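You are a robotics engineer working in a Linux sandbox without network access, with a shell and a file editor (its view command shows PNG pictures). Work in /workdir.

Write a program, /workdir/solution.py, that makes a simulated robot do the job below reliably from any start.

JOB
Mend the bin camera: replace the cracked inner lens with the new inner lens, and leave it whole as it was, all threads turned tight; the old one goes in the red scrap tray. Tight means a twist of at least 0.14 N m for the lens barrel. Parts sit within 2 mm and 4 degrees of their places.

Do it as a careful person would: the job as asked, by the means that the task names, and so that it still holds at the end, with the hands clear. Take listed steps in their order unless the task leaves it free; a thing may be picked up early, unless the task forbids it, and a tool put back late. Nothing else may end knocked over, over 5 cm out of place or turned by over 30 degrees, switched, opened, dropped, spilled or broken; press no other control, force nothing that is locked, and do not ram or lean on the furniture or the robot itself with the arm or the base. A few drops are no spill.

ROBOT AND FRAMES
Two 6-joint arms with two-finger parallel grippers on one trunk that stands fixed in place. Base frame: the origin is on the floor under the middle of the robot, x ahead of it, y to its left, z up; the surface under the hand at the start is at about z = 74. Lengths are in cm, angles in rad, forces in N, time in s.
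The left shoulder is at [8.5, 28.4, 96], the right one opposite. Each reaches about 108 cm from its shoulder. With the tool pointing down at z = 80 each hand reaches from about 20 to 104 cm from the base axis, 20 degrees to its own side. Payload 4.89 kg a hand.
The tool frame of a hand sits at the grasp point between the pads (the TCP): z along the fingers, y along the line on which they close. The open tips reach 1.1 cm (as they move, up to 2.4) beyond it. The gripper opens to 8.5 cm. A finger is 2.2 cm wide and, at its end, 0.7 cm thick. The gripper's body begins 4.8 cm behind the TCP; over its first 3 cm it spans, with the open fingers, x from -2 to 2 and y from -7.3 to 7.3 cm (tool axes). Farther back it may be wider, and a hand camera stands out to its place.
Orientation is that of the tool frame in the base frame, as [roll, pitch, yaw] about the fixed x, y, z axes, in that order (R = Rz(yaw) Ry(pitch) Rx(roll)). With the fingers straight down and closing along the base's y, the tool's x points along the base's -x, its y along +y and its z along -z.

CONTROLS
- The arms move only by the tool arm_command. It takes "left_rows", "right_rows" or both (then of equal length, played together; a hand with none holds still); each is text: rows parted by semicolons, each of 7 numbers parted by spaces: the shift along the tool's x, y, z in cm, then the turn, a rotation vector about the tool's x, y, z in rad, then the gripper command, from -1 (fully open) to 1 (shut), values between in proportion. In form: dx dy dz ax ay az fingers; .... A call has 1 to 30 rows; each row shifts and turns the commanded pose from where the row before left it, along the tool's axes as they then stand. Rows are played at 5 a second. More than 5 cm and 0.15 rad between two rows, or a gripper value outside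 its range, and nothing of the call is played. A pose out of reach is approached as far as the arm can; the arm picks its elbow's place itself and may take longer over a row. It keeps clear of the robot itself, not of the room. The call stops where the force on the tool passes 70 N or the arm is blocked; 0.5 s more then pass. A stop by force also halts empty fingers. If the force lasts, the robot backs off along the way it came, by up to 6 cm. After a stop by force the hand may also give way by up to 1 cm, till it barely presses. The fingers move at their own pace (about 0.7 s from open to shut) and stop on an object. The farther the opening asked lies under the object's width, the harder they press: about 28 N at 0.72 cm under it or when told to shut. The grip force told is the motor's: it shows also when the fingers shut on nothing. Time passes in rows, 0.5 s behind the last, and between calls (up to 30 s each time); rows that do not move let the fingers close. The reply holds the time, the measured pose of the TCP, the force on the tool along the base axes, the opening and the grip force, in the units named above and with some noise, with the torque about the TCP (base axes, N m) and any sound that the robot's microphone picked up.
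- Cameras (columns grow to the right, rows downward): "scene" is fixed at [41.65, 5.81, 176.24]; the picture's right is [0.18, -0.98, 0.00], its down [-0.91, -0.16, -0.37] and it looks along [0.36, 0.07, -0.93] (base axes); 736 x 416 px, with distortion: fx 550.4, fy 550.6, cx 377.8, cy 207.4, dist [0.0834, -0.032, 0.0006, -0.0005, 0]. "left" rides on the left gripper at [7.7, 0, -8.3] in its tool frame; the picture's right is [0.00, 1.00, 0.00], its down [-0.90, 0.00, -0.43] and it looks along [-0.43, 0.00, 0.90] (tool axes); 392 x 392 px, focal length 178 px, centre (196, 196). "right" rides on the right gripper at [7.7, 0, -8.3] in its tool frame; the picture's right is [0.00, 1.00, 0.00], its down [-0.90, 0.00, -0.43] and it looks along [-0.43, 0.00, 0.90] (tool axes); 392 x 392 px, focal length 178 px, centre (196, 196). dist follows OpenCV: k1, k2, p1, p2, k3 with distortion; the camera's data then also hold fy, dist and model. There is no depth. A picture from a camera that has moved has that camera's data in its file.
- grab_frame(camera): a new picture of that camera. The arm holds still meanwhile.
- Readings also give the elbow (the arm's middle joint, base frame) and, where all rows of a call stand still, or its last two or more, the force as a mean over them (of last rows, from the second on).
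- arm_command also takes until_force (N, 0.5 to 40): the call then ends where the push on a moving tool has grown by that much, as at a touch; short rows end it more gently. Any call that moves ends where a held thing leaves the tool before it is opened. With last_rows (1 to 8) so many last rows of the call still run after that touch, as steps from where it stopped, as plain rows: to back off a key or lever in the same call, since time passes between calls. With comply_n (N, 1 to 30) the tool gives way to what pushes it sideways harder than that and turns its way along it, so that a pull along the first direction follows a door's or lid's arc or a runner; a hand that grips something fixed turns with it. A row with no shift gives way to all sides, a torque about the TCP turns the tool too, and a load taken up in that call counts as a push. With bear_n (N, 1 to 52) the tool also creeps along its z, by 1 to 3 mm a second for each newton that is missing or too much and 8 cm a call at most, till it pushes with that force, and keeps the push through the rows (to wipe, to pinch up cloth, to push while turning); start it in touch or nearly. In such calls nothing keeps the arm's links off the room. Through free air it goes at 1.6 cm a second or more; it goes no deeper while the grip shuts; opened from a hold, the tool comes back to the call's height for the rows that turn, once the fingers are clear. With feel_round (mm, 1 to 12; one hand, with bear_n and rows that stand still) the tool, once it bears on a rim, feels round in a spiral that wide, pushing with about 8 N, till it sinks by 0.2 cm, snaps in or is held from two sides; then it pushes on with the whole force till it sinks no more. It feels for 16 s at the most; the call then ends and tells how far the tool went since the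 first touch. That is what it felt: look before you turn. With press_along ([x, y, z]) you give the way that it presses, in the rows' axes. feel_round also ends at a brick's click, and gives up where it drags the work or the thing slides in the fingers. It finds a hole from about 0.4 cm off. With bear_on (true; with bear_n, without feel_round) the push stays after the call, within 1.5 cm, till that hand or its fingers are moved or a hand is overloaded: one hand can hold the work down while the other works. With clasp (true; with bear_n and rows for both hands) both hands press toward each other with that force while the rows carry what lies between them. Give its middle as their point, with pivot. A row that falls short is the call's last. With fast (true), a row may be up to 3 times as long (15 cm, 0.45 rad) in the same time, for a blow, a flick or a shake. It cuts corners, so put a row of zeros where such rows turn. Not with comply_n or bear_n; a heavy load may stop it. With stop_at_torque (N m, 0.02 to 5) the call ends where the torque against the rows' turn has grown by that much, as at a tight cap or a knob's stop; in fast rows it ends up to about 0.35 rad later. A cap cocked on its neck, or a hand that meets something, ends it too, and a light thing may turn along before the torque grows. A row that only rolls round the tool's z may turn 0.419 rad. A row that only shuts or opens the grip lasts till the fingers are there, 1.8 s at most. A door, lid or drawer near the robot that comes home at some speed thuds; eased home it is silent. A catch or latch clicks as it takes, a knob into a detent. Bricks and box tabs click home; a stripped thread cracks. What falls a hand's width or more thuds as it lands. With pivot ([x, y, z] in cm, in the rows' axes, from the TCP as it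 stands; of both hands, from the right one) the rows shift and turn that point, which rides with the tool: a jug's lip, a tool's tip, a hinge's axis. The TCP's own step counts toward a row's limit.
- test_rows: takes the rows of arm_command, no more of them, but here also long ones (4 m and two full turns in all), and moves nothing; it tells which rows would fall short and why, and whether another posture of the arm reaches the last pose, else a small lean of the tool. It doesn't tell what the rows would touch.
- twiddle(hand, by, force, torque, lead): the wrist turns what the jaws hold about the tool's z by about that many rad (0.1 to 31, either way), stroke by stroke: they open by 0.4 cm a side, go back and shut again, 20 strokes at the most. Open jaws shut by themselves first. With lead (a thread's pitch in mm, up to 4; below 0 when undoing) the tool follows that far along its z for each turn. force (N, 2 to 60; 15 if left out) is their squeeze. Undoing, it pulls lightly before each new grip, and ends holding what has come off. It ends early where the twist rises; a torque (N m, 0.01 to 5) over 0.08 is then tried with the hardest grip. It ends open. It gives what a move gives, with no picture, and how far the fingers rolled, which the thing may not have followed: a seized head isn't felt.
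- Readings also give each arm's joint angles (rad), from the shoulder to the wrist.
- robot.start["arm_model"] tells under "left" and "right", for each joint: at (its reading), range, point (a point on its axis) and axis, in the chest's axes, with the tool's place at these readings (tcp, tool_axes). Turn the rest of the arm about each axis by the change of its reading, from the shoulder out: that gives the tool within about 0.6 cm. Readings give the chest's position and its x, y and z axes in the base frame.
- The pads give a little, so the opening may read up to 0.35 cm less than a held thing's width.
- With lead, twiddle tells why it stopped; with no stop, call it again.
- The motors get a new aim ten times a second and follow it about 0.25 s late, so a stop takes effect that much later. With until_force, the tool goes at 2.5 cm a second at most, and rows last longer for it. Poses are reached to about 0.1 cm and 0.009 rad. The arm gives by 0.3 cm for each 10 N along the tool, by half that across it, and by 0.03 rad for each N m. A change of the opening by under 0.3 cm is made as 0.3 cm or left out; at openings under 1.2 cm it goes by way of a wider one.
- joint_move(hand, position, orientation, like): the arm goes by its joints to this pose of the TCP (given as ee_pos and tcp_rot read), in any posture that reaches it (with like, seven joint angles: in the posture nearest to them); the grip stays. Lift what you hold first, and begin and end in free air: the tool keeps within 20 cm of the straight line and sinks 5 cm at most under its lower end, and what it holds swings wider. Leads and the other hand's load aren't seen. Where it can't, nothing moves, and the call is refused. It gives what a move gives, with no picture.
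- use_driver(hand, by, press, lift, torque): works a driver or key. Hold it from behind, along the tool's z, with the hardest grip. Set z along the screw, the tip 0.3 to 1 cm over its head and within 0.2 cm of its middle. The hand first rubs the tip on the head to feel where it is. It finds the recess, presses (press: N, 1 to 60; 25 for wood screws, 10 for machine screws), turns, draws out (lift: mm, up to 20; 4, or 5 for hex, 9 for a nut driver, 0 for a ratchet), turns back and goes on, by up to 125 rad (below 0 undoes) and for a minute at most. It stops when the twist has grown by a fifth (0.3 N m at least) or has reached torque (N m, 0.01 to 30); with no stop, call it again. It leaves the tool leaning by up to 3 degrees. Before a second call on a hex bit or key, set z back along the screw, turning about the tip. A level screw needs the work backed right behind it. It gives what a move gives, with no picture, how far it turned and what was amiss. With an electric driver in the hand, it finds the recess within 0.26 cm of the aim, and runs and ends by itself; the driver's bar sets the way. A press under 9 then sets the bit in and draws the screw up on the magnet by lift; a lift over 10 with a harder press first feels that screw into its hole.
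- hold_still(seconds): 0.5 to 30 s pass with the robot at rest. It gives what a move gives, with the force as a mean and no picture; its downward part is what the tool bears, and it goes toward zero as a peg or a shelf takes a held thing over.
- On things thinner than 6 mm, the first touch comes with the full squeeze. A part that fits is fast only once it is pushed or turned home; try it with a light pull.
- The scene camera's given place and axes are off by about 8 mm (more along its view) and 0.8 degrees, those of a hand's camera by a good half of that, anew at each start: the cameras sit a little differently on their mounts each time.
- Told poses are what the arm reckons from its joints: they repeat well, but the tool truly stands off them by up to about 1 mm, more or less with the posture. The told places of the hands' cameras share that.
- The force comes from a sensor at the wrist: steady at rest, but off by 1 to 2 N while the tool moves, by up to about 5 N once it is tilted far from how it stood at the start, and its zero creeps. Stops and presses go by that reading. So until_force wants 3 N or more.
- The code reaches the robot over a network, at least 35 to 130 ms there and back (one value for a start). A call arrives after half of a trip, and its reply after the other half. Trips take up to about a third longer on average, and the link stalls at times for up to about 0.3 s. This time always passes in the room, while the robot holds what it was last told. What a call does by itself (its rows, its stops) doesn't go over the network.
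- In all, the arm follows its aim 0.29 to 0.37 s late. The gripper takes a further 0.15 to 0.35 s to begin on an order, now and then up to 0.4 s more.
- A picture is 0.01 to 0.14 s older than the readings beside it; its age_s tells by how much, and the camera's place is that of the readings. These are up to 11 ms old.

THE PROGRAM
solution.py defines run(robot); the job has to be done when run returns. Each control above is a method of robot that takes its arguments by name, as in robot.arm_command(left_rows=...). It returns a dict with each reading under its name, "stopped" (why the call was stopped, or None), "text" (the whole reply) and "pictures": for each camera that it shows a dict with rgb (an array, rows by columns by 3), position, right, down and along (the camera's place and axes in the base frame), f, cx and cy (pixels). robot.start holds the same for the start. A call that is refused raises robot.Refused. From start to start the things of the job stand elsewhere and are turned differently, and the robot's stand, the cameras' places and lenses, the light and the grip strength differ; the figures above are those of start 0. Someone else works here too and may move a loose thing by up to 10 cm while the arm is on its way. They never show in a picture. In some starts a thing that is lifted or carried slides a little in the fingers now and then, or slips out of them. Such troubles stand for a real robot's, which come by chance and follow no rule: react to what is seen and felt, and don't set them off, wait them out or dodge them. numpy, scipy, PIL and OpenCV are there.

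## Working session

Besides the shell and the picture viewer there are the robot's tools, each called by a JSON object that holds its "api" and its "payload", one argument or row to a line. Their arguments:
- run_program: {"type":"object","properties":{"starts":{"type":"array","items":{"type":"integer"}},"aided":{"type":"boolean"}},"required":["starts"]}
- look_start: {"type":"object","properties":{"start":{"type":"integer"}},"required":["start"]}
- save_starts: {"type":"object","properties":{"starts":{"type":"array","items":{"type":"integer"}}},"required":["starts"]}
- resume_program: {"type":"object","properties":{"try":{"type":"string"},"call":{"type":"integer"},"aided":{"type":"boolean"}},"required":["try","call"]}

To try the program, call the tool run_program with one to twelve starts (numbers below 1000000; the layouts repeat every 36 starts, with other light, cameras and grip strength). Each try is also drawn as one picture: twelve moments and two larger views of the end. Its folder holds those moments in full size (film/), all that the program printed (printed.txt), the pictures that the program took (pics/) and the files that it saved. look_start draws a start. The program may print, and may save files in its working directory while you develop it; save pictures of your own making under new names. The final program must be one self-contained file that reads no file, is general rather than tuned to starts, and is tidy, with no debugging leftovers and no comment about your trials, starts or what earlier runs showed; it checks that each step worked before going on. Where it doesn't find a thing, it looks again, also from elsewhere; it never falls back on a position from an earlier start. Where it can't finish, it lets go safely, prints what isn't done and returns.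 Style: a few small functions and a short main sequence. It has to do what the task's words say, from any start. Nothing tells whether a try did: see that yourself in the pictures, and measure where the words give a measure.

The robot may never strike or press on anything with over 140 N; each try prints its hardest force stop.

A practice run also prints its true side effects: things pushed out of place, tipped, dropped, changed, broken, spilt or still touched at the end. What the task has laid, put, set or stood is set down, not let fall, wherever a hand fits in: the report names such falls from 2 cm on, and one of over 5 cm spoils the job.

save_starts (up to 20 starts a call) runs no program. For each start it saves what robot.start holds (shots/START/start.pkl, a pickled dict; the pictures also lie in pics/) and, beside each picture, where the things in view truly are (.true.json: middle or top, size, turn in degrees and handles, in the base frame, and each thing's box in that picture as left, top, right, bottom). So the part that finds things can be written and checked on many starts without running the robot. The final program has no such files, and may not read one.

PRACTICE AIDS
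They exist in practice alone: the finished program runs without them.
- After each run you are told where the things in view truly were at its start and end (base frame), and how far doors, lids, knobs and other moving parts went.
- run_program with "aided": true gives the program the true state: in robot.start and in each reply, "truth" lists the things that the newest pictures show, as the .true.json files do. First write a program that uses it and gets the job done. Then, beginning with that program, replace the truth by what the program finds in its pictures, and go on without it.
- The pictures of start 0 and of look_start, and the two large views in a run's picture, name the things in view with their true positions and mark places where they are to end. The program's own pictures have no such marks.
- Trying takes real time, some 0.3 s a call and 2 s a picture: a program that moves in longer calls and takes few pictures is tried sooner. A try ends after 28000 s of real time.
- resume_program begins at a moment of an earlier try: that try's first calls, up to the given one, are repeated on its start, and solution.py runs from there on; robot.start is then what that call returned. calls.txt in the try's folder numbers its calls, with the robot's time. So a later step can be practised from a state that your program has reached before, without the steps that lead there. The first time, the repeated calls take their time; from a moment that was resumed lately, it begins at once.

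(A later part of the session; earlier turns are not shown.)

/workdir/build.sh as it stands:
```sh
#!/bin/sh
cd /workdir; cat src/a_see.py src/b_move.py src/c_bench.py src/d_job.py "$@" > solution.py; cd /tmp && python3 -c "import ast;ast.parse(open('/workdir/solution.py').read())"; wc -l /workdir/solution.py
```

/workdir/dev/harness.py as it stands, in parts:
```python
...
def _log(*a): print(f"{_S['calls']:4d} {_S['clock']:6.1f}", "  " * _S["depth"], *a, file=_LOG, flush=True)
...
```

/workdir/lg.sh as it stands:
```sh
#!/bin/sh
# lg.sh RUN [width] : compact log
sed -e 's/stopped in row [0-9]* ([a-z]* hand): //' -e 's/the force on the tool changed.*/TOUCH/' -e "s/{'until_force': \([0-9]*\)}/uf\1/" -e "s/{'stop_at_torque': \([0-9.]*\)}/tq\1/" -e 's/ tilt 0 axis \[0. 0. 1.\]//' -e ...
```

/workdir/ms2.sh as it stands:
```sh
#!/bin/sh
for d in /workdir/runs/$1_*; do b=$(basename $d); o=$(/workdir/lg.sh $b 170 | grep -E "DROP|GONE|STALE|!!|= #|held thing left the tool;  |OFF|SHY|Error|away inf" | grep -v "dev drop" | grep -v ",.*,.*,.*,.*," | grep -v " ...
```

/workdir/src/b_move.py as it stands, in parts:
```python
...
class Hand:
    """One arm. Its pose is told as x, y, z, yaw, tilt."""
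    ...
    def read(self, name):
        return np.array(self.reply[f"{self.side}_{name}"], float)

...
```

```bash
cd /workdir && ./build.sh dev/harness.py; df -h /workdir | tail -1
```

```text
1247 /workdir/solution.py
/dev/vda        252G   16G   66G  20% /
```

{"api": "run_program", "payload": {
  "starts": [1133,1134,1135,1136,1137,1138,1139,1140,1141,1142,1143,1144],
  "aided": true
}}

```text
start 1133: the program ran to its end; ended at 583 s after 306 calls; force stops 0; side effects: none; picture: runs/038_start1133/film.png
truly, at the start (base frame, cm): inner lens middle [74.8, 26.1, 74.9], turned 151.0 degrees; light filter middle [72.5, 10.0, 84.1], turned -90.0 degrees; lens barrel middle [72.5, 10.0, 82.0], turned -90.0 degrees; red scrap tray top [75.5, -25.0, 74.4], turned 90.0 degrees; scrap tray middle [75.5, -25.0, 75.5], turned -90.0 degrees
truly, at the end (base frame, cm): light filter middle [72.5, 10.1, 84.1], turned -139.0 degrees; lens barrel middle [72.5, 10.0, 82.0], turned 125.0 degrees; cracked inner lens middle [75.5, -25.1, 75.3], turned -114.0 degrees; red scrap tray top [75.5, -25.0, 74.4], turned 90.0 degrees
The new lens is fitted, the barrel is tight and the cracked lens is in the tray.

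start 1134: the program ran to its end; ended at 605 s after 326 calls; force stops 0; side effects: none; picture: runs/038_start1134/film.png
truly, at the start (base frame, cm): inner lens middle [88.7, 8.2, 74.9], turned -46.0 degrees; light filter middle [77.5, -5.0, 84.1], turned -90.0 degrees; lens barrel middle [77.5, -5.0, 82.0], turned -90.0 degrees; red scrap tray top [80.5, -40.0, 74.4], turned 90.0 degrees; scrap tray middle [80.5, -40.0, 75.5], turned -90.0 degrees
truly, at the end (base frame, cm): inner lens middle [77.5, -5.0, 80.2], turned -73.0 degrees; light filter middle [77.4, -5.0, 84.1], turned -84.0 degrees; lens barrel middle [77.5, -5.0, 82.0], turned 126.0 degrees; cracked inner lens middle [80.6, -40.0, 75.3], turned -114.0 degrees; red scrap tray top [80.5, -40.0, 74.4], turned 90.0 degrees
The new lens is fitted, the barrel is tight and the cracked lens is in the tray.

start 1135: the program ran to its end; ended at 783 s after 379 calls; force stops 0; side effects: none; picture: runs/038_start1135/film.png
truly, at the start (base frame, cm): inner lens middle [83.8, 7.3, 74.9], turned -68.0 degrees; light filter middle [77.5, 5.0, 84.1], turned -90.0 degrees; lens barrel middle [77.5, 5.0, 82.0], turned -90.0 degrees; red scrap tray top [80.5, -30.0, 74.4], turned 90.0 degrees
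truly, at the end (base frame, cm): light filter middle [77.5, 4.9, 84.1], turned -80.0 degrees; lens barrel middle [77.5, 5.0, 82.0], turned 123.0 degrees; cracked inner lens middle [80.5, -29.9, 75.3], turned -114.0 degrees; red scrap tray top [80.5, -30.0, 74.4], turned 90.0 degrees
The new lens is fitted, the barrel is tight and the cracked lens is in the tray.

start 1136: the program ran to its end; ended at 571 s after 305 calls; force stops 0; side effects: none; picture: runs/038_start1136/film.png
truly, at the start (base frame, cm): inner lens middle [59.6, 6.5, 74.9], turned 149.0 degrees; light filter middle [72.5, 10.0, 84.1], turned -90.0 degrees; lens barrel middle [72.5, 10.0, 82.0], turned -90.0 degrees; red scrap tray top [75.5, -25.0, 74.4], turned 90.0 degrees; scrap tray middle [75.5, -25.0, 75.5], turned -90.0 degrees
truly, at the end (base frame, cm): light filter middle [72.5, 10.0, 84.1], turned -90.0 degrees; lens barrel middle [72.5, 10.0, 82.0], turned 123.0 degrees; cracked inner lens middle [75.6, -25.0, 75.3], turned -114.0 degrees; red scrap tray top [75.5, -25.0, 74.4], turned 90.0 degrees
The new lens is fitted, the barrel is tight and the cracked lens is in the tray.

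start 1137: the program ran to its end; ended at 574 s after 297 calls; force stops 0; side effects: none; picture: runs/038_start1137/film.png
truly, at the start (base frame, cm): inner lens middle [58.7, 14.7, 74.9], turned -156.0 degrees; light filter middle [72.5, 5.0, 84.1], turned -90.0 degrees; lens barrel middle [72.5, 5.0, 82.0], turned -90.0 degrees; red scrap tray top [75.5, -30.0, 74.4], turned 90.0 degrees; scrap tray middle [75.5, -30.0, 75.5], turned -90.0 degrees
truly, at the end (base frame, cm): light filter middle [72.4, 5.0, 84.1], turned -79.0 degrees; lens barrel middle [72.5, 5.0, 82.0], turned 129.0 degrees; cracked inner lens middle [75.6, -29.9, 75.3], turned -115.0 degrees; red scrap tray top [75.5, -30.0, 74.4], turned 90.0 degrees
The new lens is fitted, the barrel is tight and the cracked lens is in the tray.

start 1138: the program ran to its end; ended at 888 s after 428 calls; force stops 0; side effects: none; picture: runs/038_start1138/film.png
truly, at the start (base frame, cm): inner lens middle [71.8, 14.5, 74.9], turned 76.0 degrees; light filter middle [82.5, 5.0, 84.1], turned -90.0 degrees; lens barrel middle [82.5, 5.0, 82.0], turned -90.0 degrees; red scrap tray top [85.5, -30.0, 74.4], turned 90.0 degrees
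truly, at the end (base frame, cm): light filter middle [82.5, 4.9, 84.1], turned -55.0 degrees; lens barrel middle [82.5, 5.0, 82.0], turned 126.0 degrees; cracked inner lens middle [85.6, -30.1, 75.3], turned -113.0 degrees; red scrap tray top [85.5, -30.0, 74.4], turned 90.0 degrees
The new lens is fitted, the barrel is tight and the cracked lens is in the tray.

start 1139: the program ran to its end; ended at 602 s after 317 calls; force stops 0; side effects: none; picture: runs/038_start1139/film.png
truly, at the start (base frame, cm): inner lens middle [79.1, 15.8, 74.9], turned -89.0 degrees; light filter middle [72.5, 0.0, 84.1], turned -90.0 degrees; lens barrel middle [72.5, 0.0, 82.0], turned -90.0 degrees; red scrap tray top [75.5, -35.0, 74.4], turned 90.0 degrees; scrap tray middle [75.5, -35.0, 75.5], turned -90.0 degrees; leaflet middle [97.1, 8.8, 87.3], turned -86.0 degrees
truly, at the end (base frame, cm): inner lens middle [72.5, 0.1, 80.2], turned -154.0 degrees; light filter middle [72.5, 0.0, 84.1], turned 81.0 degrees; lens barrel middle [72.5, 0.0, 82.0], turned 125.0 degrees; cracked inner lens middle [75.6, -35.1, 75.3], turned -117.0 degrees; red scrap tray top [75.5, -35.0, 74.4], turned 90.0 degrees; scrap tray middle [75.5, -35.0, 75.5], turned -90.0 degrees
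The new lens is fitted, the barrel is tight and the cracked lens is in the tray.

start 1140: the program ran to its end; ended at 605 s after 317 calls; force stops 0; side effects: none; picture: runs/038_start1140/film.png
truly, at the start (base frame, cm): inner lens middle [82.4, 11.9, 74.9], turned -158.0 degrees; light filter middle [87.5, -5.0, 84.1], turned -90.0 degrees; lens barrel middle [87.5, -5.0, 82.0], turned -90.0 degrees; red scrap tray top [90.5, -40.0, 74.4], turned 90.0 degrees; scrap tray middle [90.5, -40.0, 75.5], turned -90.0 degrees
truly, at the end (base frame, cm): inner lens middle [87.5, -5.0, 80.2], turned -111.0 degrees; iris ring middle [87.5, -5.0, 81.5], turned -55.0 degrees; outer lens middle [87.5, -5.0, 82.8], turned 88.0 degrees; light filter middle [87.5, -5.0, 84.1], turned -67.0 degrees; lens barrel middle [87.5, -5.0, 82.0], turned 124.0 degrees; cracked inner lens middle [90.6, -40.1, 75.3], turned -110.0 degrees; red scrap tray top [90.5, -40.0, 74.4], turned 90.0 degrees
The new lens is fitted, the barrel is tight and the cracked lens is in the tray.

start 1141: the program ran to its end; ended at 745 s after 381 calls; force stops 0; side effects: none; picture: runs/038_start1141/film.png
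truly, at the start (base frame, cm): inner lens middle [76.0, 23.2, 74.9], turned 19.0 degrees; light filter middle [77.5, 0.0, 84.1], turned -90.0 degrees; lens barrel middle [77.5, 0.0, 82.0], turned -90.0 degrees; red scrap tray top [80.5, -35.0, 74.4], turned 90.0 degrees; scrap tray middle [80.5, -35.0, 75.5], turned -90.0 degrees
truly, at the end (base frame, cm): inner lens middle [77.5, 0.0, 80.2], turned -4.0 degrees; light filter middle [77.6, 0.0, 84.1], turned 88.0 degrees; lens barrel middle [77.5, 0.0, 82.0], turned 126.0 degrees; cracked inner lens middle [80.5, -35.0, 75.3], turned -115.0 degrees; red scrap tray top [80.5, -35.0, 74.4], turned 90.0 degrees
The new lens is fitted, the barrel is tight and the cracked lens is in the tray.

start 1142: the program ran to its end; ended at 599 s after 319 calls; force stops 0; side effects: none; picture: runs/038_start1142/film.png
truly, at the start (base frame, cm): inner lens middle [93.3, 19.1, 74.9], turned 126.0 degrees; light filter middle [87.5, 5.0, 84.1], turned -90.0 degrees; lens barrel middle [87.5, 5.0, 82.0], turned -90.0 degrees; red scrap tray top [90.5, -30.0, 74.4], turned 90.0 degrees; scrap tray middle [90.5, -30.0, 75.5], turned -90.0 degrees
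truly, at the end (base frame, cm): light filter middle [87.5, 5.0, 84.1], turned -113.0 degrees; lens barrel middle [87.5, 5.0, 82.0], turned 124.0 degrees; cracked inner lens middle [90.5, -30.0, 75.3], turned -120.0 degrees; red scrap tray top [90.5, -30.0, 74.4], turned 90.0 degrees
The new lens is fitted, the barrel is tight and the cracked lens is in the tray.

start 1143: the program ran to its end; ended at 620 s after 325 calls; force stops 0; side effects: none; picture: runs/038_start1143/film.png
truly, at the start (base frame, cm): inner lens middle [87.0, 4.3, 74.9], turned 77.0 degrees; light filter middle [77.5, 0.0, 84.1], turned -90.0 degrees; lens barrel middle [77.5, 0.0, 82.0], turned -90.0 degrees; red scrap tray top [80.5, -35.0, 74.4], turned 90.0 degrees
truly, at the end (base frame, cm): inner lens middle [77.5, 0.0, 80.2], turned 65.0 degrees; iris ring middle [77.5, 0.0, 81.5], turned -78.0 degrees; outer lens middle [77.5, 0.0, 82.8], turned -101.0 degrees; light filter middle [77.5, 0.0, 84.1], turned -55.0 degrees; lens barrel middle [77.5, 0.0, 82.0], turned 124.0 degrees; cracked inner lens middle [80.5, -35.0, 75.3], turned -115.0 degrees; red scrap tray top [80.5, -35.0, 74.4], turned 90.0 degrees
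The new lens is fitted, the barrel is tight and the cracked lens is in the tray.

start 1144: the program ran to its end; ended at 534 s after 284 calls; force stops 0; side effects: none; picture: runs/038_start1144/film.png
truly, at the start (base frame, cm): inner lens middle [76.1, 12.3, 74.9], turned 55.0 degrees; light filter middle [87.5, -5.0, 84.1], turned -90.0 degrees; lens barrel middle [87.5, -5.0, 82.0], turned -90.0 degrees; red scrap tray top [90.5, -40.0, 74.4], turned 90.0 degrees; scrap tray middle [90.5, -40.0, 75.5], turned -90.0 degrees
truly, at the end (base frame, cm): inner lens middle [87.5, -5.0, 80.2], turned 42.0 degrees; light filter middle [87.5, -5.0, 84.1], turned -67.0 degrees; lens barrel middle [87.5, -5.0, 82.0], turned 126.0 degrees; cracked inner lens middle [90.6, -40.1, 75.3], turned -113.0 degrees; red scrap tray top [90.5, -40.0, 74.4], turned 90.0 degrees
The new lens is fitted, the barrel is tight and the cracked lens is in the tray.
```

```bash
cd /workdir; ./ms2.sh 038 14 | cut -c1-130; for r in 038_start1133 038_start1140; do ./lg.sh $r 150 | sed -n '/screw_on/,$p' | tail -16; done
```

```text
== 038_start1135
  35 79.2 = #12 miss 0.10  true [83.8 7.3 74.9] tilt 0 axis [0.07 0.06 1. ] 
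 204 432.6 = #48 miss 0.12  true [83.8 7.3 74.9] tilt 0 axis [0.08 0.07 0.99] 
 239 515.9 = #55 miss 0.19  true [72. 31.2 74.9] 
 379 783.1 OFF 0.40 cm 0.009 rad
== 038_start1137
 295 565.2 OFF 0.07 cm 0.035 rad
 297 573.8 OFF 0.60 cm 0.013 rad
== 038_start1138
 233 445.8 > l  [75.48, -0.63, 84.93] SLIP  
 256 495.6 = #60 miss 0.11  true [77.4 -11.1 74.9] tilt 180 axis [0. 0. -1.] 
 281 558.6 = #69 miss 0.11  true [77.4 -11.1 74.9] tilt 180 axis [0. 0. -1.] 
 316 643.3 = #76 miss 0.51  true [68.3 26.6 75.8] tilt 90 axis [-0.57 -0.82 0.02] 
 349 721.8 = #83 miss 0.13  true [68.6 27.7 74.9] 
 428 888.0 OFF 0.64 cm 0.013 rad
== 038_start1141
 146 287.7 = #30 miss 0.18  true [69.7 -21. 74.9] 
 299 563.8 = #72 miss 0.12  true [66.8 10.8 74.9] 
== 038_start1144
 284 533.7 OFF 0.43 cm 0.012 rad
 254 463.4 close_on l lens barrel
 256 465.2 see#59 lens barrel away 0.07 miss 0.21 err [-0.07 -0.01 -0.05] true [61.1 9.9 77.4]
 256 465.2 lower_on l lens barrel [72.49 10.03 82.5 ] 1.95
 259 472.3 see#60 lens barrel away 0.05 miss 0.11 err [0.02 0.07 -0.02] true [72.5 10. 91.8]
 259 472.3 hold [0.02 -0.02 2.09]
 262 482.4 > l uf4 [72.5, 10.0, 84.52] F [0.0, 0.8, 0.7] Mz 0.0 w 4.52 TOUCH
 266 494.0 > l tq0.1 [72.49, 10.0, 84.46] F [-0.5, 0.1, 0.5] Mz 0.04 w 4.52 
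 272 508.7 > l tq0.1 [72.48, 10.01, 84.36] F [-1.5, 0.7, 1.2] Mz 0.04 w 4.56 
 278 523.8 > l tq0.1 [72.47, 9.98, 84.28] F [-3.6, -2.6, 1.1] Mz 0.04 w 4.6 
 284 538.5 > l tq0.1 [72.49, 10.0, 84.32] F [-0.2, -0.3, 2.7] Mz 0.03 w 4.56 
 290 553.4 > l tq0.1 [72.49, 9.99, 84.2] F [0.8, -1.6, 2.7] Mz 0.04 w 4.52 
 296 564.3 > l tq0.1 [72.54, 10.1, 84.15] F [0.1, -0.5, 0.8] Mz -0.15 w 4.44 the torque grew by the amount  
 302 572.3 see#61 lens barrel away 0.08 miss 0.46 err [0.07 0.05 0. ] true [72.5 10. 82. ]
 302 572.3 withdraw l
 302 572.3 free_hand l
 306 583.1 END real 402 {'inner lens': ([72.5, 10.0, 80.2], 0), 'light filter': ([72.5, 10.1, 84.1], 0), 'lens barrel': ([72.5, 10.0, 82.0], 0), 'crac
 266 486.8 close_on r lens barrel
 268 488.8 see#62 lens barrel away 0.01 miss 0.43 err [-0. -0.07 -0.05] true [75. -4.9 77.4]
 268 488.8 lower_on r lens barrel [87.52 -5.04 82.5 ] 2.83
 271 495.8 see#63 lens barrel away 0.05 miss 0.41 err [-0.09 -0.03 0.02] true [87.5 -5.1 91.6]
 271 495.8 hold [0.09 -0.02 2.01]
 274 505.6 > r uf4 [87.44, -4.96, 84.45] F [-0.2, 0.0, 0.4] Mz 0.02 w 4.48 the force on the tool change 
 278 516.4 > r tq0.1 [87.47, -5.06, 84.41] F [3.7, 0.7, 1.4] Mz 0.02 w 4.48 
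 284 532.0 > r tq0.1 [87.53, -4.97, 84.3] F [0.5, 2.7, 0.8] Mz 0.03 w 4.48 
 290 546.4 > r tq0.1 [87.54, -4.97, 84.26] F [1.0, 2.0, 3.4] Mz 0.02 w 4.55 
 296 562.1 > r tq0.1 [87.54, -5.0, 84.11] F [0.1, 2.8, 0.0] Mz 0.03 w 4.59 
 302 577.4 > r tq0.1 [87.55, -4.98, 84.06] F [0.6, 2.4, 1.6] Mz 0.02 w 4.59 
 308 588.1 > r tq0.1 [87.54, -5.03, 84.04] F [0.4, -0.5, 0.6] Mz -0.2 w 4.55 the torque grew by the amount 
 313 594.1 see#64 lens barrel away 0.09 miss 0.21 err [0.01 0.05 0. ] true [87.5 -5. 82. ]
 313 594.1 withdraw r
 313 594.1 free_hand r
 317 604.6 END real 427 {'inner lens': ([87.5, -5.0, 80.2], 0), 'iris ring': ([87.5, -5.0, 81.5], 0), 'outer lens': ([87.5, -5.0, 82.8], 0), 'light fi
```

View /workdir/runs/038_start1140/film.png

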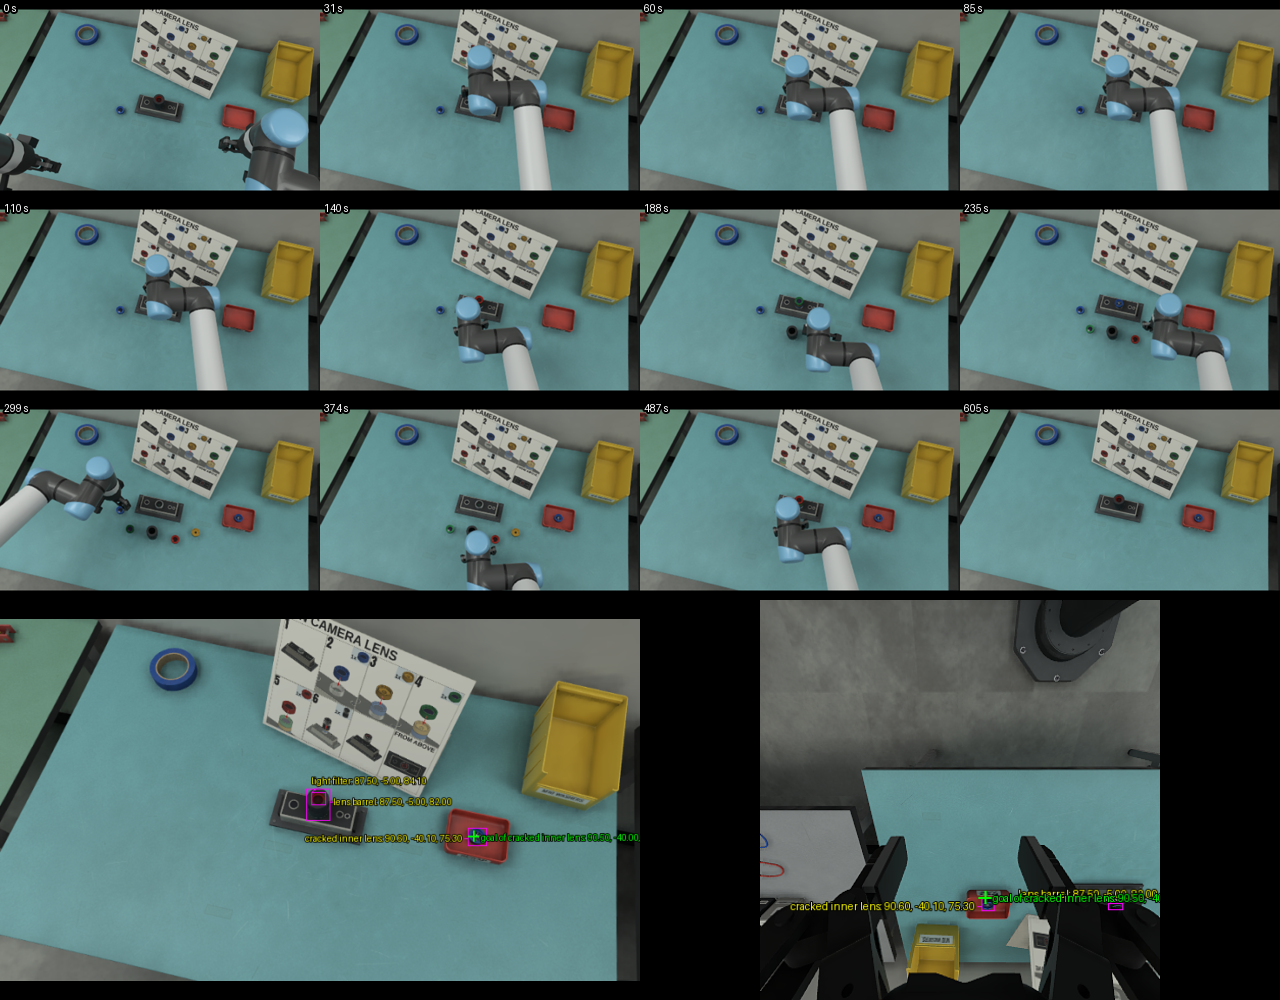

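```bash
cd /workdir && grep -h -o "heard: [a-z, ]*" runs/03[4-8]_*/log.txt | sort | uniq -c; cat >> dev/harness.py <<'E'
_grip = Hand.grip
def _grip2(self, opening):
    before = self.read("moment")[2]; r = _grip(self, opening)
    if opening == 7.0: _log("TWIST %.2f idle %.2f" % (before, self.read("moment")[2]))
    return r
Hand.grip = _grip2
E
tail -3 dev/chaos.py; ./build.sh dev/harness.py dev/chaos.py
```

```text
      1 heard: thud, thud
    return _plain(s, **k)
_Proxy.arm_command = _chaos
_P, _SEED, _BUDGET = 0.22, 2, 1000
1276 /workdir/solution.py
```

{"api": "run_program", "payload": {
  "starts": [1145,1146,1147,1148,1149,1150,1151,1152,1153,1154,1155,1156],
  "aided": true
}}

```text
start 1145: the program ran to its end; ended at 703 s after 319 calls; force stops 0; side effects: none; picture: runs/039_start1145/film.png
truly, at the start (base frame, cm): inner lens middle [76.5, 31.9, 74.9], turned 107.0 degrees; light filter middle [77.5, 15.0, 84.1], turned -90.0 degrees; lens barrel middle [77.5, 15.0, 82.0], turned -90.0 degrees; red scrap tray top [80.5, -20.0, 74.4], turned 90.0 degrees
truly, at the end (base frame, cm): inner lens middle [76.5, 31.9, 74.9], turned 107.0 degrees; iris ring middle [70.5, -2.7, 76.2], turned -108.0 degrees; outer lens middle [65.0, 5.0, 74.9], turned -15.0 degrees; light filter middle [66.0, 25.0, 74.9], turned -154.0 degrees; lens barrel middle [66.0, 14.9, 77.4], turned -12.0 degrees; cracked inner lens middle [70.6, -2.8, 74.9], turned -106.0 degrees; red scrap tray top [80.5, -20.0, 74.4], turned 90.0 degrees
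Stopped: the cracked lens is nowhere to be seen. Not done: scrapping the cracked lens; fitting the new lens, the rings and the barrel.

start 1146: the program ran to its end; ended at 1357 s after 647 calls; force stops 0; side effects: none; picture: runs/039_start1146/film.png
truly, at the start (base frame, cm): inner lens middle [85.1, 39.0, 74.9], turned 66.0 degrees; light filter middle [87.5, 15.0, 84.1], turned -90.0 degrees; lens barrel middle [87.5, 15.0, 82.0], turned -90.0 degrees; red scrap tray top [90.5, -20.0, 74.4], turned 90.0 degrees
truly, at the end (base frame, cm): light filter middle [87.5, 15.0, 84.1], turned -159.0 degrees; lens barrel middle [87.5, 15.0, 82.0], turned -66.0 degrees; cracked inner lens middle [90.6, -20.1, 75.3], turned -51.0 degrees; red scrap tray top [90.5, -20.0, 74.4], turned 90.0 degrees
The new lens is fitted, the barrel is tight and the cracked lens is in the tray.

start 1147: the program ran to its end; ended at 1271 s after 592 calls; force stops 0; side effects: cm barrel on the floor; picture: runs/039_start1147/film.png
truly, at the start (base frame, cm): inner lens middle [82.3, 27.5, 74.9], turned 140.0 degrees; light filter middle [87.5, 10.0, 84.1], turned -90.0 degrees; lens barrel middle [87.5, 10.0, 82.0], turned -90.0 degrees; red scrap tray top [90.5, -25.0, 74.4], turned 90.0 degrees; scrap tray middle [90.5, -25.0, 75.5], turned -90.0 degrees
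truly, at the end (base frame, cm): inner lens middle [87.5, 10.0, 80.2], turned 176.0 degrees; iris ring middle [87.5, 10.0, 81.5], turned -86.0 degrees; outer lens middle [87.5, 10.0, 82.8], turned -3.0 degrees; light filter middle [87.5, 10.0, 84.1], turned -124.0 degrees; cracked inner lens middle [90.6, -25.0, 75.3], turned -57.0 degrees; red scrap tray top [90.5, -25.0, 74.4], turned 90.0 degrees
Stopped: the lens barrel is nowhere to be seen. Not done: fitting the new lens, the rings and the barrel.

start 1148: the program ran to its end; ended at 716 s after 356 calls; force stops 0; side effects: none; picture: runs/039_start1148/film.png
truly, at the start (base frame, cm): inner lens middle [59.5, 34.1, 74.9], turned 159.0 degrees; light filter middle [72.5, 15.0, 84.1], turned -90.0 degrees; lens barrel middle [72.5, 15.0, 82.0], turned -90.0 degrees; red scrap tray top [75.5, -20.0, 74.4], turned 90.0 degrees; scrap tray middle [75.5, -20.0, 75.5], turned -90.0 degrees
truly, at the end (base frame, cm): light filter middle [72.5, 15.0, 84.1], turned -167.0 degrees; lens barrel middle [72.5, 15.0, 82.0], turned 125.0 degrees; cracked inner lens middle [75.6, -20.1, 75.3], turned -113.0 degrees; red scrap tray top [75.5, -20.0, 74.4], turned 90.0 degrees
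The new lens is fitted, the barrel is tight and the cracked lens is in the tray.

start 1149: the program ran to its end; ended at 1154 s after 566 calls; force stops 0; side effects: none; picture: runs/039_start1149/film.png
truly, at the start (base frame, cm): inner lens middle [77.0, 23.6, 74.9], turned 170.0 degrees; light filter middle [87.5, -5.0, 84.1], turned -90.0 degrees; lens barrel middle [87.5, -5.0, 82.0], turned -90.0 degrees; red scrap tray top [90.5, -40.0, 74.4], turned 90.0 degrees
truly, at the end (base frame, cm): inner lens middle [87.5, -5.0, 80.2], turned 135.0 degrees; light filter middle [87.5, -5.0, 84.1], turned -9.0 degrees; lens barrel middle [87.5, -5.0, 82.0], turned 117.0 degrees; cracked inner lens middle [90.6, -40.0, 75.3], turned -178.0 degrees; red scrap tray top [90.5, -40.0, 74.4], turned 90.0 degrees
The new lens is fitted, the barrel is tight and the cracked lens is in the tray.

start 1150: the program ran to its end; ended at 1262 s after 604 calls; force stops 0; side effects: none; picture: runs/039_start1150/film.png
truly, at the start (base frame, cm): inner lens middle [88.4, -0.1, 74.9], turned -92.0 degrees; light filter middle [77.5, -5.0, 84.1], turned -90.0 degrees; lens barrel middle [77.5, -5.0, 82.0], turned -90.0 degrees; red scrap tray top [80.5, -40.0, 74.4], turned 90.0 degrees; scrap tray middle [80.5, -40.0, 75.5], turned -90.0 degrees
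truly, at the end (base frame, cm): inner lens middle [77.5, -5.0, 80.2], turned 6.0 degrees; light filter middle [77.5, -5.0, 84.1], turned -77.0 degrees; lens barrel middle [77.5, -5.0, 82.0], turned 140.0 degrees; cracked inner lens middle [80.8, -40.0, 75.3], turned 104.0 degrees; red scrap tray top [80.5, -40.0, 74.4], turned 90.0 degrees
The new lens is fitted, the barrel is tight and the cracked lens is in the tray.

start 1151: the program ran to its end; ended at 709 s after 345 calls; force stops 0; side effects: none; picture: runs/039_start1151/film.png
truly, at the start (base frame, cm): inner lens middle [65.9, 19.6, 74.9], turned -52.0 degrees; light filter middle [82.5, 0.0, 84.1], turned -90.0 degrees; lens barrel middle [82.5, 0.0, 82.0], turned -90.0 degrees; red scrap tray top [85.5, -35.0, 74.4], turned 90.0 degrees
truly, at the end (base frame, cm): inner lens middle [82.5, 0.0, 80.2], turned -69.0 degrees; light filter middle [82.5, 0.0, 84.1], turned 109.0 degrees; lens barrel middle [82.5, 0.0, 82.0], turned 123.0 degrees; cracked inner lens middle [85.7, -35.0, 75.3], turned -114.0 degrees; red scrap tray top [85.5, -35.0, 74.4], turned 90.0 degrees
The new lens is fitted, the barrel is tight and the cracked lens is in the tray.

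start 1152: the program ran to its end; ended at 367 s after 152 calls; force stops 0; side effects: none; picture: runs/039_start1152/film.png
truly, at the start (base frame, cm): inner lens middle [76.2, 42.9, 74.9], turned 66.0 degrees; light filter middle [77.5, 15.0, 84.1], turned -90.0 degrees; lens barrel middle [77.5, 15.0, 82.0], turned -90.0 degrees; red scrap tray top [80.5, -20.0, 74.4], turned 90.0 degrees; scrap tray middle [80.5, -20.0, 75.5], turned -90.0 degrees
truly, at the end (base frame, cm): inner lens middle [76.2, 42.9, 74.9], turned 66.0 degrees; iris ring middle [77.5, 15.0, 81.5], turned -90.0 degrees; outer lens middle [77.5, 15.0, 82.8], turned -90.0 degrees; light filter middle [77.5, 15.0, 84.1], turned -90.0 degrees; lens barrel middle [7.1, 21.1, 6.8], turned -130.0 degrees; cracked inner lens middle [77.5, 15.0, 80.2], turned -90.0 degrees; red scrap tray top [80.5, -20.0, 74.4], turned 90.0 degrees
Stopped: the lens barrel is nowhere to be seen. Not done: taking off the barrel; taking off the rings; scrapping the cracked lens; fitting the new lens, the rings and the barrel.

start 1153: the program ran to its end; ended at 814 s after 394 calls; force stops 0; side effects: none; picture: runs/039_start1153/film.png
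truly, at the start (base frame, cm): inner lens middle [83.9, 16.3, 74.9], turned 56.0 degrees; light filter middle [72.5, 10.0, 84.1], turned -90.0 degrees; lens barrel middle [72.5, 10.0, 82.0], turned -90.0 degrees; red scrap tray top [75.5, -25.0, 74.4], turned 90.0 degrees; scrap tray middle [75.5, -25.0, 75.5], turned -90.0 degrees
truly, at the end (base frame, cm): light filter middle [72.5, 10.0, 84.1], turned 98.0 degrees; lens barrel middle [72.5, 10.0, 82.0], turned 81.0 degrees; cracked inner lens middle [75.4, -25.0, 75.3], turned -114.0 degrees; red scrap tray top [75.5, -25.0, 74.4], turned 90.0 degrees
The new lens is fitted, the barrel is tight and the cracked lens is in the tray.

start 1154: the program ran to its end; ended at 964 s after 483 calls; force stops 0; side effects: none; picture: runs/039_start1154/film.png
truly, at the start (base frame, cm): inner lens middle [95.7, 33.8, 74.9], turned 104.0 degrees; light filter middle [82.5, 15.0, 84.1], turned -90.0 degrees; lens barrel middle [82.5, 15.0, 82.0], turned -90.0 degrees; red scrap tray top [85.5, -20.0, 74.4], turned 90.0 degrees
truly, at the end (base frame, cm): light filter middle [82.5, 15.0, 84.1], turned -170.0 degrees; lens barrel middle [82.5, 15.0, 82.0], turned 122.0 degrees; cracked inner lens middle [85.6, -20.0, 75.3], turned -77.0 degrees; red scrap tray top [85.5, -20.0, 74.4], turned 90.0 degrees
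The new lens is fitted, the barrel is tight and the cracked lens is in the tray.

start 1155: the program ran to its end; ended at 880 s after 421 calls; force stops 0; side effects: none; picture: runs/039_start1155/film.png
truly, at the start (base frame, cm): inner lens middle [61.3, 18.3, 74.9], turned 69.0 degrees; light filter middle [72.5, 10.0, 84.1], turned -90.0 degrees; lens barrel middle [72.5, 10.0, 82.0], turned -90.0 degrees; red scrap tray top [75.5, -25.0, 74.4], turned 90.0 degrees
truly, at the end (base frame, cm): light filter middle [72.4, 10.0, 84.1], turned -79.0 degrees; lens barrel middle [72.5, 10.0, 82.0], turned 127.0 degrees; cracked inner lens middle [75.5, -25.0, 75.3], turned -114.0 degrees; red scrap tray top [75.5, -25.0, 74.4], turned 90.0 degrees
The new lens is fitted, the barrel is tight and the cracked lens is in the tray.

start 1156: the program ran to its end; ended at 1038 s after 495 calls; force stops 0; side effects: none; picture: runs/039_start1156/film.png
truly, at the start (base frame, cm): inner lens middle [72.2, 18.7, 74.9], turned -22.0 degrees; light filter middle [77.5, 0.0, 84.1], turned -90.0 degrees; lens barrel middle [77.5, 0.0, 82.0], turned -90.0 degrees; red scrap tray top [80.5, -35.0, 74.4], turned 90.0 degrees; scrap tray middle [80.5, -35.0, 75.5], turned -90.0 degrees
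truly, at the end (base frame, cm): inner lens middle [77.5, 0.0, 80.2], turned -38.0 degrees; light filter middle [77.5, 0.0, 84.1], turned 82.0 degrees; lens barrel middle [77.5, 0.0, 82.0], turned 126.0 degrees; cracked inner lens middle [80.6, -35.1, 75.3], turned -116.0 degrees; red scrap tray top [80.5, -35.0, 74.4], turned 90.0 degrees
The new lens is fitted, the barrel is tight and the cracked lens is in the tray.
```

```bash
cd /workdir; ./ms2.sh 039 22 | cut -c1-130; grep -h TWIST runs/039_*/log.txt; cat dev/chaos.py
```

```text
== 039_start1145
 122 233.0 > l  [77.58, 14.95, 85.84] SLIP  
 156 297.2 !! Mishap the cracked lens is not to be seen clearly
 180 354.7 = #37 miss 0.14  true [70.5 -2.7 76.2] tilt 0 axis [-0.01 -0.01 1. ] 
 183 364.3 see#38 cracked lens away inf miss 0.14  true [70.6 -2.8 74.9] UNKNOWN
 314 690.8 !! Stuck the cracked lens is nowhere to be seen
== 039_start1146
  59 130.6 DROP lens barrel row 3 of 22 tilt 0.0
  66 142.7 see#8 lens barrel away inf miss 2.65  true [80.4 14.9 76.7] tilt 98 axis [0. 0. 1.] UNKNOWN
  89 191.5 = #15 miss 0.54  true [80.4 14.9 76.7] tilt 98 axis [-0.99 -0.01 -0.16] 
 120 258.7 = #24 miss 0.58  true [80.4 14.9 76.7] tilt 98 axis [-0.99 -0.01 -0.17] 
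 154 339.9 = #31 miss 0.56  true [69.9 16.9 77.4] 
 210 435.4 DROP outer lens row 8 of 13 tilt 0.0
 237 495.1 = #53 miss 0.35  true [79.8 14.5 74.9] tilt 180 axis [0. 0.17 -0.99] 
 329 681.4 DROP new lens row 2 of 11 tilt 0.39
 353 736.4 = #84 miss 0.18  true [80.5 37. 74.9] 
 412 845.0 = #101 miss 0.36  true [79.8 14.5 74.9] tilt 180 axis [-0.02 0.15 -0.99] 
 450 926.4 = #112 miss 0.16  true [79.8 14.5 74.9] tilt 180 axis [0. 0. -1.] 
 483 1004.3 = #119 miss 0.16 (unseen) 
 517 1084.8 = #126 miss 0.42  true [69.2 33.4 75.8] tilt 90 axis [-0.52 -0.85 0.1 ] 
 550 1163.5 = #133 miss 0.17  true [69.9 34.4 74.9] 
== 039_start1147
  59 131.5 DROP lens barrel row 8 of 22 tilt 0.13
  82 184.4 = #14 miss 0.38  true [75. 15.6 76.3] tilt 90 axis [-0.98 -0.21 -0. ] 
 128 268.4 DROP outer lens row 5 of 9 tilt 0.78
 129 270.9 !! Mishap the left arm fell short of a pose
 160 336.3 = #34 miss 0.11  true [82.1 -9.5 74.9] 
 177 367.6 DROP iris ring row 1 of 10 tilt 0.0
 288 577.0 > l  [72.98, -4.99, 80.72] SLIP  
 311 626.8 = #75 miss 0.26  true [72.9 -5.1 74.9] 
 413 834.2 = #103 miss 0.29  true [75. 15.6 76.3] tilt 90 axis [-0.98 -0.21 -0.01] 
 445 907.5 = #110 miss 0.47  true [70.4 5.7 77.4] 
 587 1258.6 !! Stuck the lens barrel is nowhere to be seen
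== 039_start1148
  87 185.3 DROP light filter row 8 of 11 tilt 0.0
 115 245.3 = #22 miss 0.11  true [64.6 20.5 74.9] 
 150 307.7 > l  [56.02, 24.01, 80.74] SLIP  
 177 366.8 = #38 miss 0.23  true [58.1 23.8 74.9] 
== 039_start1149
 121 233.6 DROP iris ring row 8 of 9 tilt 0.39
 147 290.5 = #30 miss 0.25  true [74.7 -28.6 74.9] tilt 180 axis [0. 0. -1.] 
 165 322.4 DROP cracked lens row 7 of 16 tilt 0.0
 192 380.1 = #43 miss 0.15  true [88.7 -18.9 74.9] 
 284 575.5 = #70 miss 0.22  true [74.7 -28.6 74.9] tilt 180 axis [0. 0. -1.] 
 318 655.1 = #77 miss 0.22  true [71.8 -32.2 75.8] tilt 90 axis [-0.21 -0.98 0.04] 
 351 732.3 = #84 miss 0.25  true [71.2 -31.3 74.9] 
 381 777.2 DROP outer lens row 7 of 9 tilt 0.0
 405 827.4 = #99 miss 0.31  true [74.3 -8.6 74.9] tilt 0 axis [0.05 -0.03 1. ] 
 429 887.2 = #108 miss 0.31  true [74.3 -8.6 74.9] tilt 0 axis [0.2 -0.46 0.86] 
 467 965.0 = #119 miss 0.13  true [74.3 -8.6 74.9] 
== 039_start1150
  59 131.0 DROP lens barrel row 11 of 21 tilt 0.0
 168 405.5 = #43 miss 0.27  true [47. -5.2 76.3] tilt 90 axis [1. 0. 0.01] 
 247 532.6 DROP cracked lens row 12 of 16 tilt 0.78
 248 537.3 !! Mishap the right arm fell short of a pose
 277 602.0 = #72 miss 0.06  true [69.3 -21. 74.9] 
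 334 719.3 = #87 miss 0.16  true [64. 21.1 74.9] 
 429 878.8 = #114 miss 0.24  true [47. -5.2 76.3] tilt 90 axis [1. 0. 0.01] 
 464 963.2 = #121 miss 0.42  true [57.5 -3.7 77.4] 
 474 980.6 DROP lens barrel row 2 of 20 tilt 0.0
 499 1030.2 = #131 miss 0.41  true [58.5 -3.7 77.4] 
 540 1112.2 = #143 miss 0.42  true [60.3 -5.1 77.4] 
== 039_start1151
  87 192.2 DROP light filter row 7 of 11 tilt 0.78
  88 195.9 !! Mishap the right arm fell short of a pose
 118 264.6 = #22 miss 0.20  true [71.5 8.1 74.9] 
 134 296.4 DROP outer lens row 1 of 11 tilt 0.78
 135 297.8 !! Mishap the right arm fell short of a pose
 165 364.5 = #34 miss 0.18  true [69.9 -9.8 74.9] 
== 039_start1152
  59 130.9 DROP lens barrel row 10 of 22 tilt 0.0
 147 355.1 !! Stuck the lens barrel is nowhere to be seen
== 039_start1153
 250 474.9 DROP lens barrel row 3 of 22 tilt 0.13
 275 528.6 = #65 miss 0.31  true [56.2 12.8 76.3] tilt 90 axis [-0.88 0.47 -0. ] 
 301 591.3 = #74 miss 0.31  true [56.2 12.8 76.3] tilt 90 axis [-0.88 0.47 0.02] 
 335 673.5 = #81 miss 0.51  true [52.5 8.4 77.4] 
== 039_start1154
 104 203.4 DROP outer lens row 2 of 11 tilt 0.39
 111 216.9 see#20 outer lens away inf miss 2.10  true [74.5 20.6 74.9] UNKNOWN
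 125 246.8 GONE lens barrel  true [66.2 23.8 77.4]
 131 261.3 = #27 miss 0.05  true [74.5 20.6 74.9] tilt 0 axis [0.04 0.01 1. ] 
 164 332.2 = #38 miss 0.43  true [66.2 23.8 77.4] 
 223 439.7 DROP cracked lens row 9 of 11 tilt 0.78
 224 443.0 !! Mishap the right arm fell short of a pose
 254 514.8 = #61 miss 0.07  true [71.4 -4.3 74.9] 
 291 597.9 DROP new lens row 1 of 11 tilt 0.39
 292 599.2 !! Mishap the left arm fell short of a pose
 324 665.0 = #78 miss 0.10  true [73. 32. 74.9] 
 383 770.6 = #95 miss 0.06  true [74.5 20.6 74.9] 
== 039_start1155
 175 351.4 DROP new lens row 3 of 8 tilt 0.39
 199 406.1 = #45 miss 0.07  true [61.3 22.7 74.9] tilt 180 axis [-0.01 0. -1. ] 
 218 455.8 = #52 miss 0.09  true [61.3 22.7 74.9] tilt 180 axis [-0.03 0. -1. ] 
 253 540.6 = #59 miss 0.18  true [74.5 36.3 75.8] tilt 90 axis [-0.45 -0.89 0.01] 
 286 619.8 = #66 miss 0.12  true [75.2 36.3 74.9] 
== 039_start1156
 104 205.8 DROP outer lens row 2 of 11 tilt 0.39
 111 218.5 see#20 outer lens away inf miss 0.24  true [93.3 -11.2 75.8] tilt 90 axis [0. 0. 1.] UNKNOWN
 123 245.5 SHY 0.9 [93.47 -11.13 81.9 ]
 126 253.5 SHY 1.4 [93.25 -11.34 81.9 ]
 130 264.1 SHY 1.4 [93.61 -11.42 81.9 ]
 135 276.4 = #27 miss 0.35  true [93.3 -11.2 75.8] tilt 90 axis [0.17 -0.97 0.14] 
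 191 371.9 DROP new lens row 9 of 10 tilt 0.0
 215 425.7 = #50 miss 0.36  true [76.8 2.8 80. ] tilt 36 axis [-0.17 0.55 0.82] 
 234 473.0 = #57 miss 0.35  true [76.8 2.8 80. ] tilt 36 axis [-0.19 0.55 0.81] 
 269 555.2 = #64 miss 0.16  true [61. -27. 74.9] 
 318 637.3 SHY 1.4 [93.49 -11.39 81.34]
 321 645.8 SHY 0.9 [93.6 -11.22 81.34]
 325 655.7 SHY 0.9 [93.52 -11.23 81.34]
 329 666.3 = #81 miss 0.42  true [93.3 -11.2 75.8] tilt 90 axis [0.09 -0.98 0.17] 
 364 758.6 = #88 miss 0.58  true [62. -20.8 75.8] tilt 90 axis [-0.99 -0.01 0.12] 
 397 834.8 = #95 miss 0.18  true [62. -20.3 74.9] 
 642 1346.1      TWIST 0.23 idle -0.01
 644 1347.4      TWIST -0.01 idle 0.00
 351  705.4      TWIST 0.27 idle 0.03
 353  706.7      TWIST 0.03 idle 0.03
 561 1143.0      TWIST 0.24 idle 0.00
 563 1144.2      TWIST 0.00 idle -0.01
 599 1250.4      TWIST 0.23 idle 0.01
 601 1251.7      TWIST 0.01 idle 0.01
 340  697.6      TWIST 0.21 idle -0.03
 342  699.0      TWIST -0.03 idle -0.03
 389  802.3      TWIST 0.24 idle 0.01
 391  803.8      TWIST 0.01 idle 0.00
 478  953.5      TWIST 0.24 idle -0.01
 480  954.6      TWIST -0.01 idle 0.00
 416  868.6      TWIST 0.22 idle -0.02
 418  870.0      TWIST -0.02 idle -0.02
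 490 1026.3      TWIST 0.25 idle 0.00
 492 1027.5      TWIST 0.00 idle 0.00

# ======== dev: let parts fall on purpose, to practise the recovery ========
_C = dict(rng=None, left=3)
_plain = _Proxy.arm_command
def _chaos(s, **k):
    if _C["rng"] is None: _C["rng"] = np.random.default_rng(int(s.start["pictures"]["scene"]["rgb"].sum()) + _SEED)
    rng, job = _C["rng"], _S["job"]
    key = "left_rows" if "left_rows" in k else "right_rows"
    held = job and [p for p in job.bench.parts if p.hold is not None]
    rows = np.array([[float(v) for v in r.split()] for r in k[key].split(";")])
    if held and len(k) == 1 and _C["left"] and abs(job.hand.at[4]) < 0.01 and np.linalg.norm(rows[:, :2].sum(0)) > 4 and len(rows) < 30 and rng.random() < _P * (2 if held[0] is job.barrel else 1):
        _C["left"] -= 1
        n = int(rng.integers(1, min(len(rows), 14))); turns = int(rng.choice([0, 0, 1] if held[0] is job.barrel else [0, 3, 6]))
        first_ = [*rows[:n], *[[0, 0, 0, 0, 0.13, 0, 1]] * turns]
        out = first_ + [[0, 0, 0, 0, 0, 0, -0.7]] * 4 + [[0, 0, 0, 0, -0.13, 0, -0.7]] * turns
        _log("DROP", held[0].name, "row", n, "of", len(rows), "tilt", turns * 0.13)
        fmt = lambda rs: ";".join(" ".join(f"{v:.6f}" for v in r) for r in rs)
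        if len(out) > 30: _plain(s, **{key: fmt(first_)}); out = out[len(first_):]
        rep = _plain(s, **{key: fmt(out)}); rep["stopped"] = "dev drop"
        return rep
    return _plain(s, **k)
_Proxy.arm_command = _chaos
_P, _SEED, _BUDGET = 0.22, 2, 1000
```

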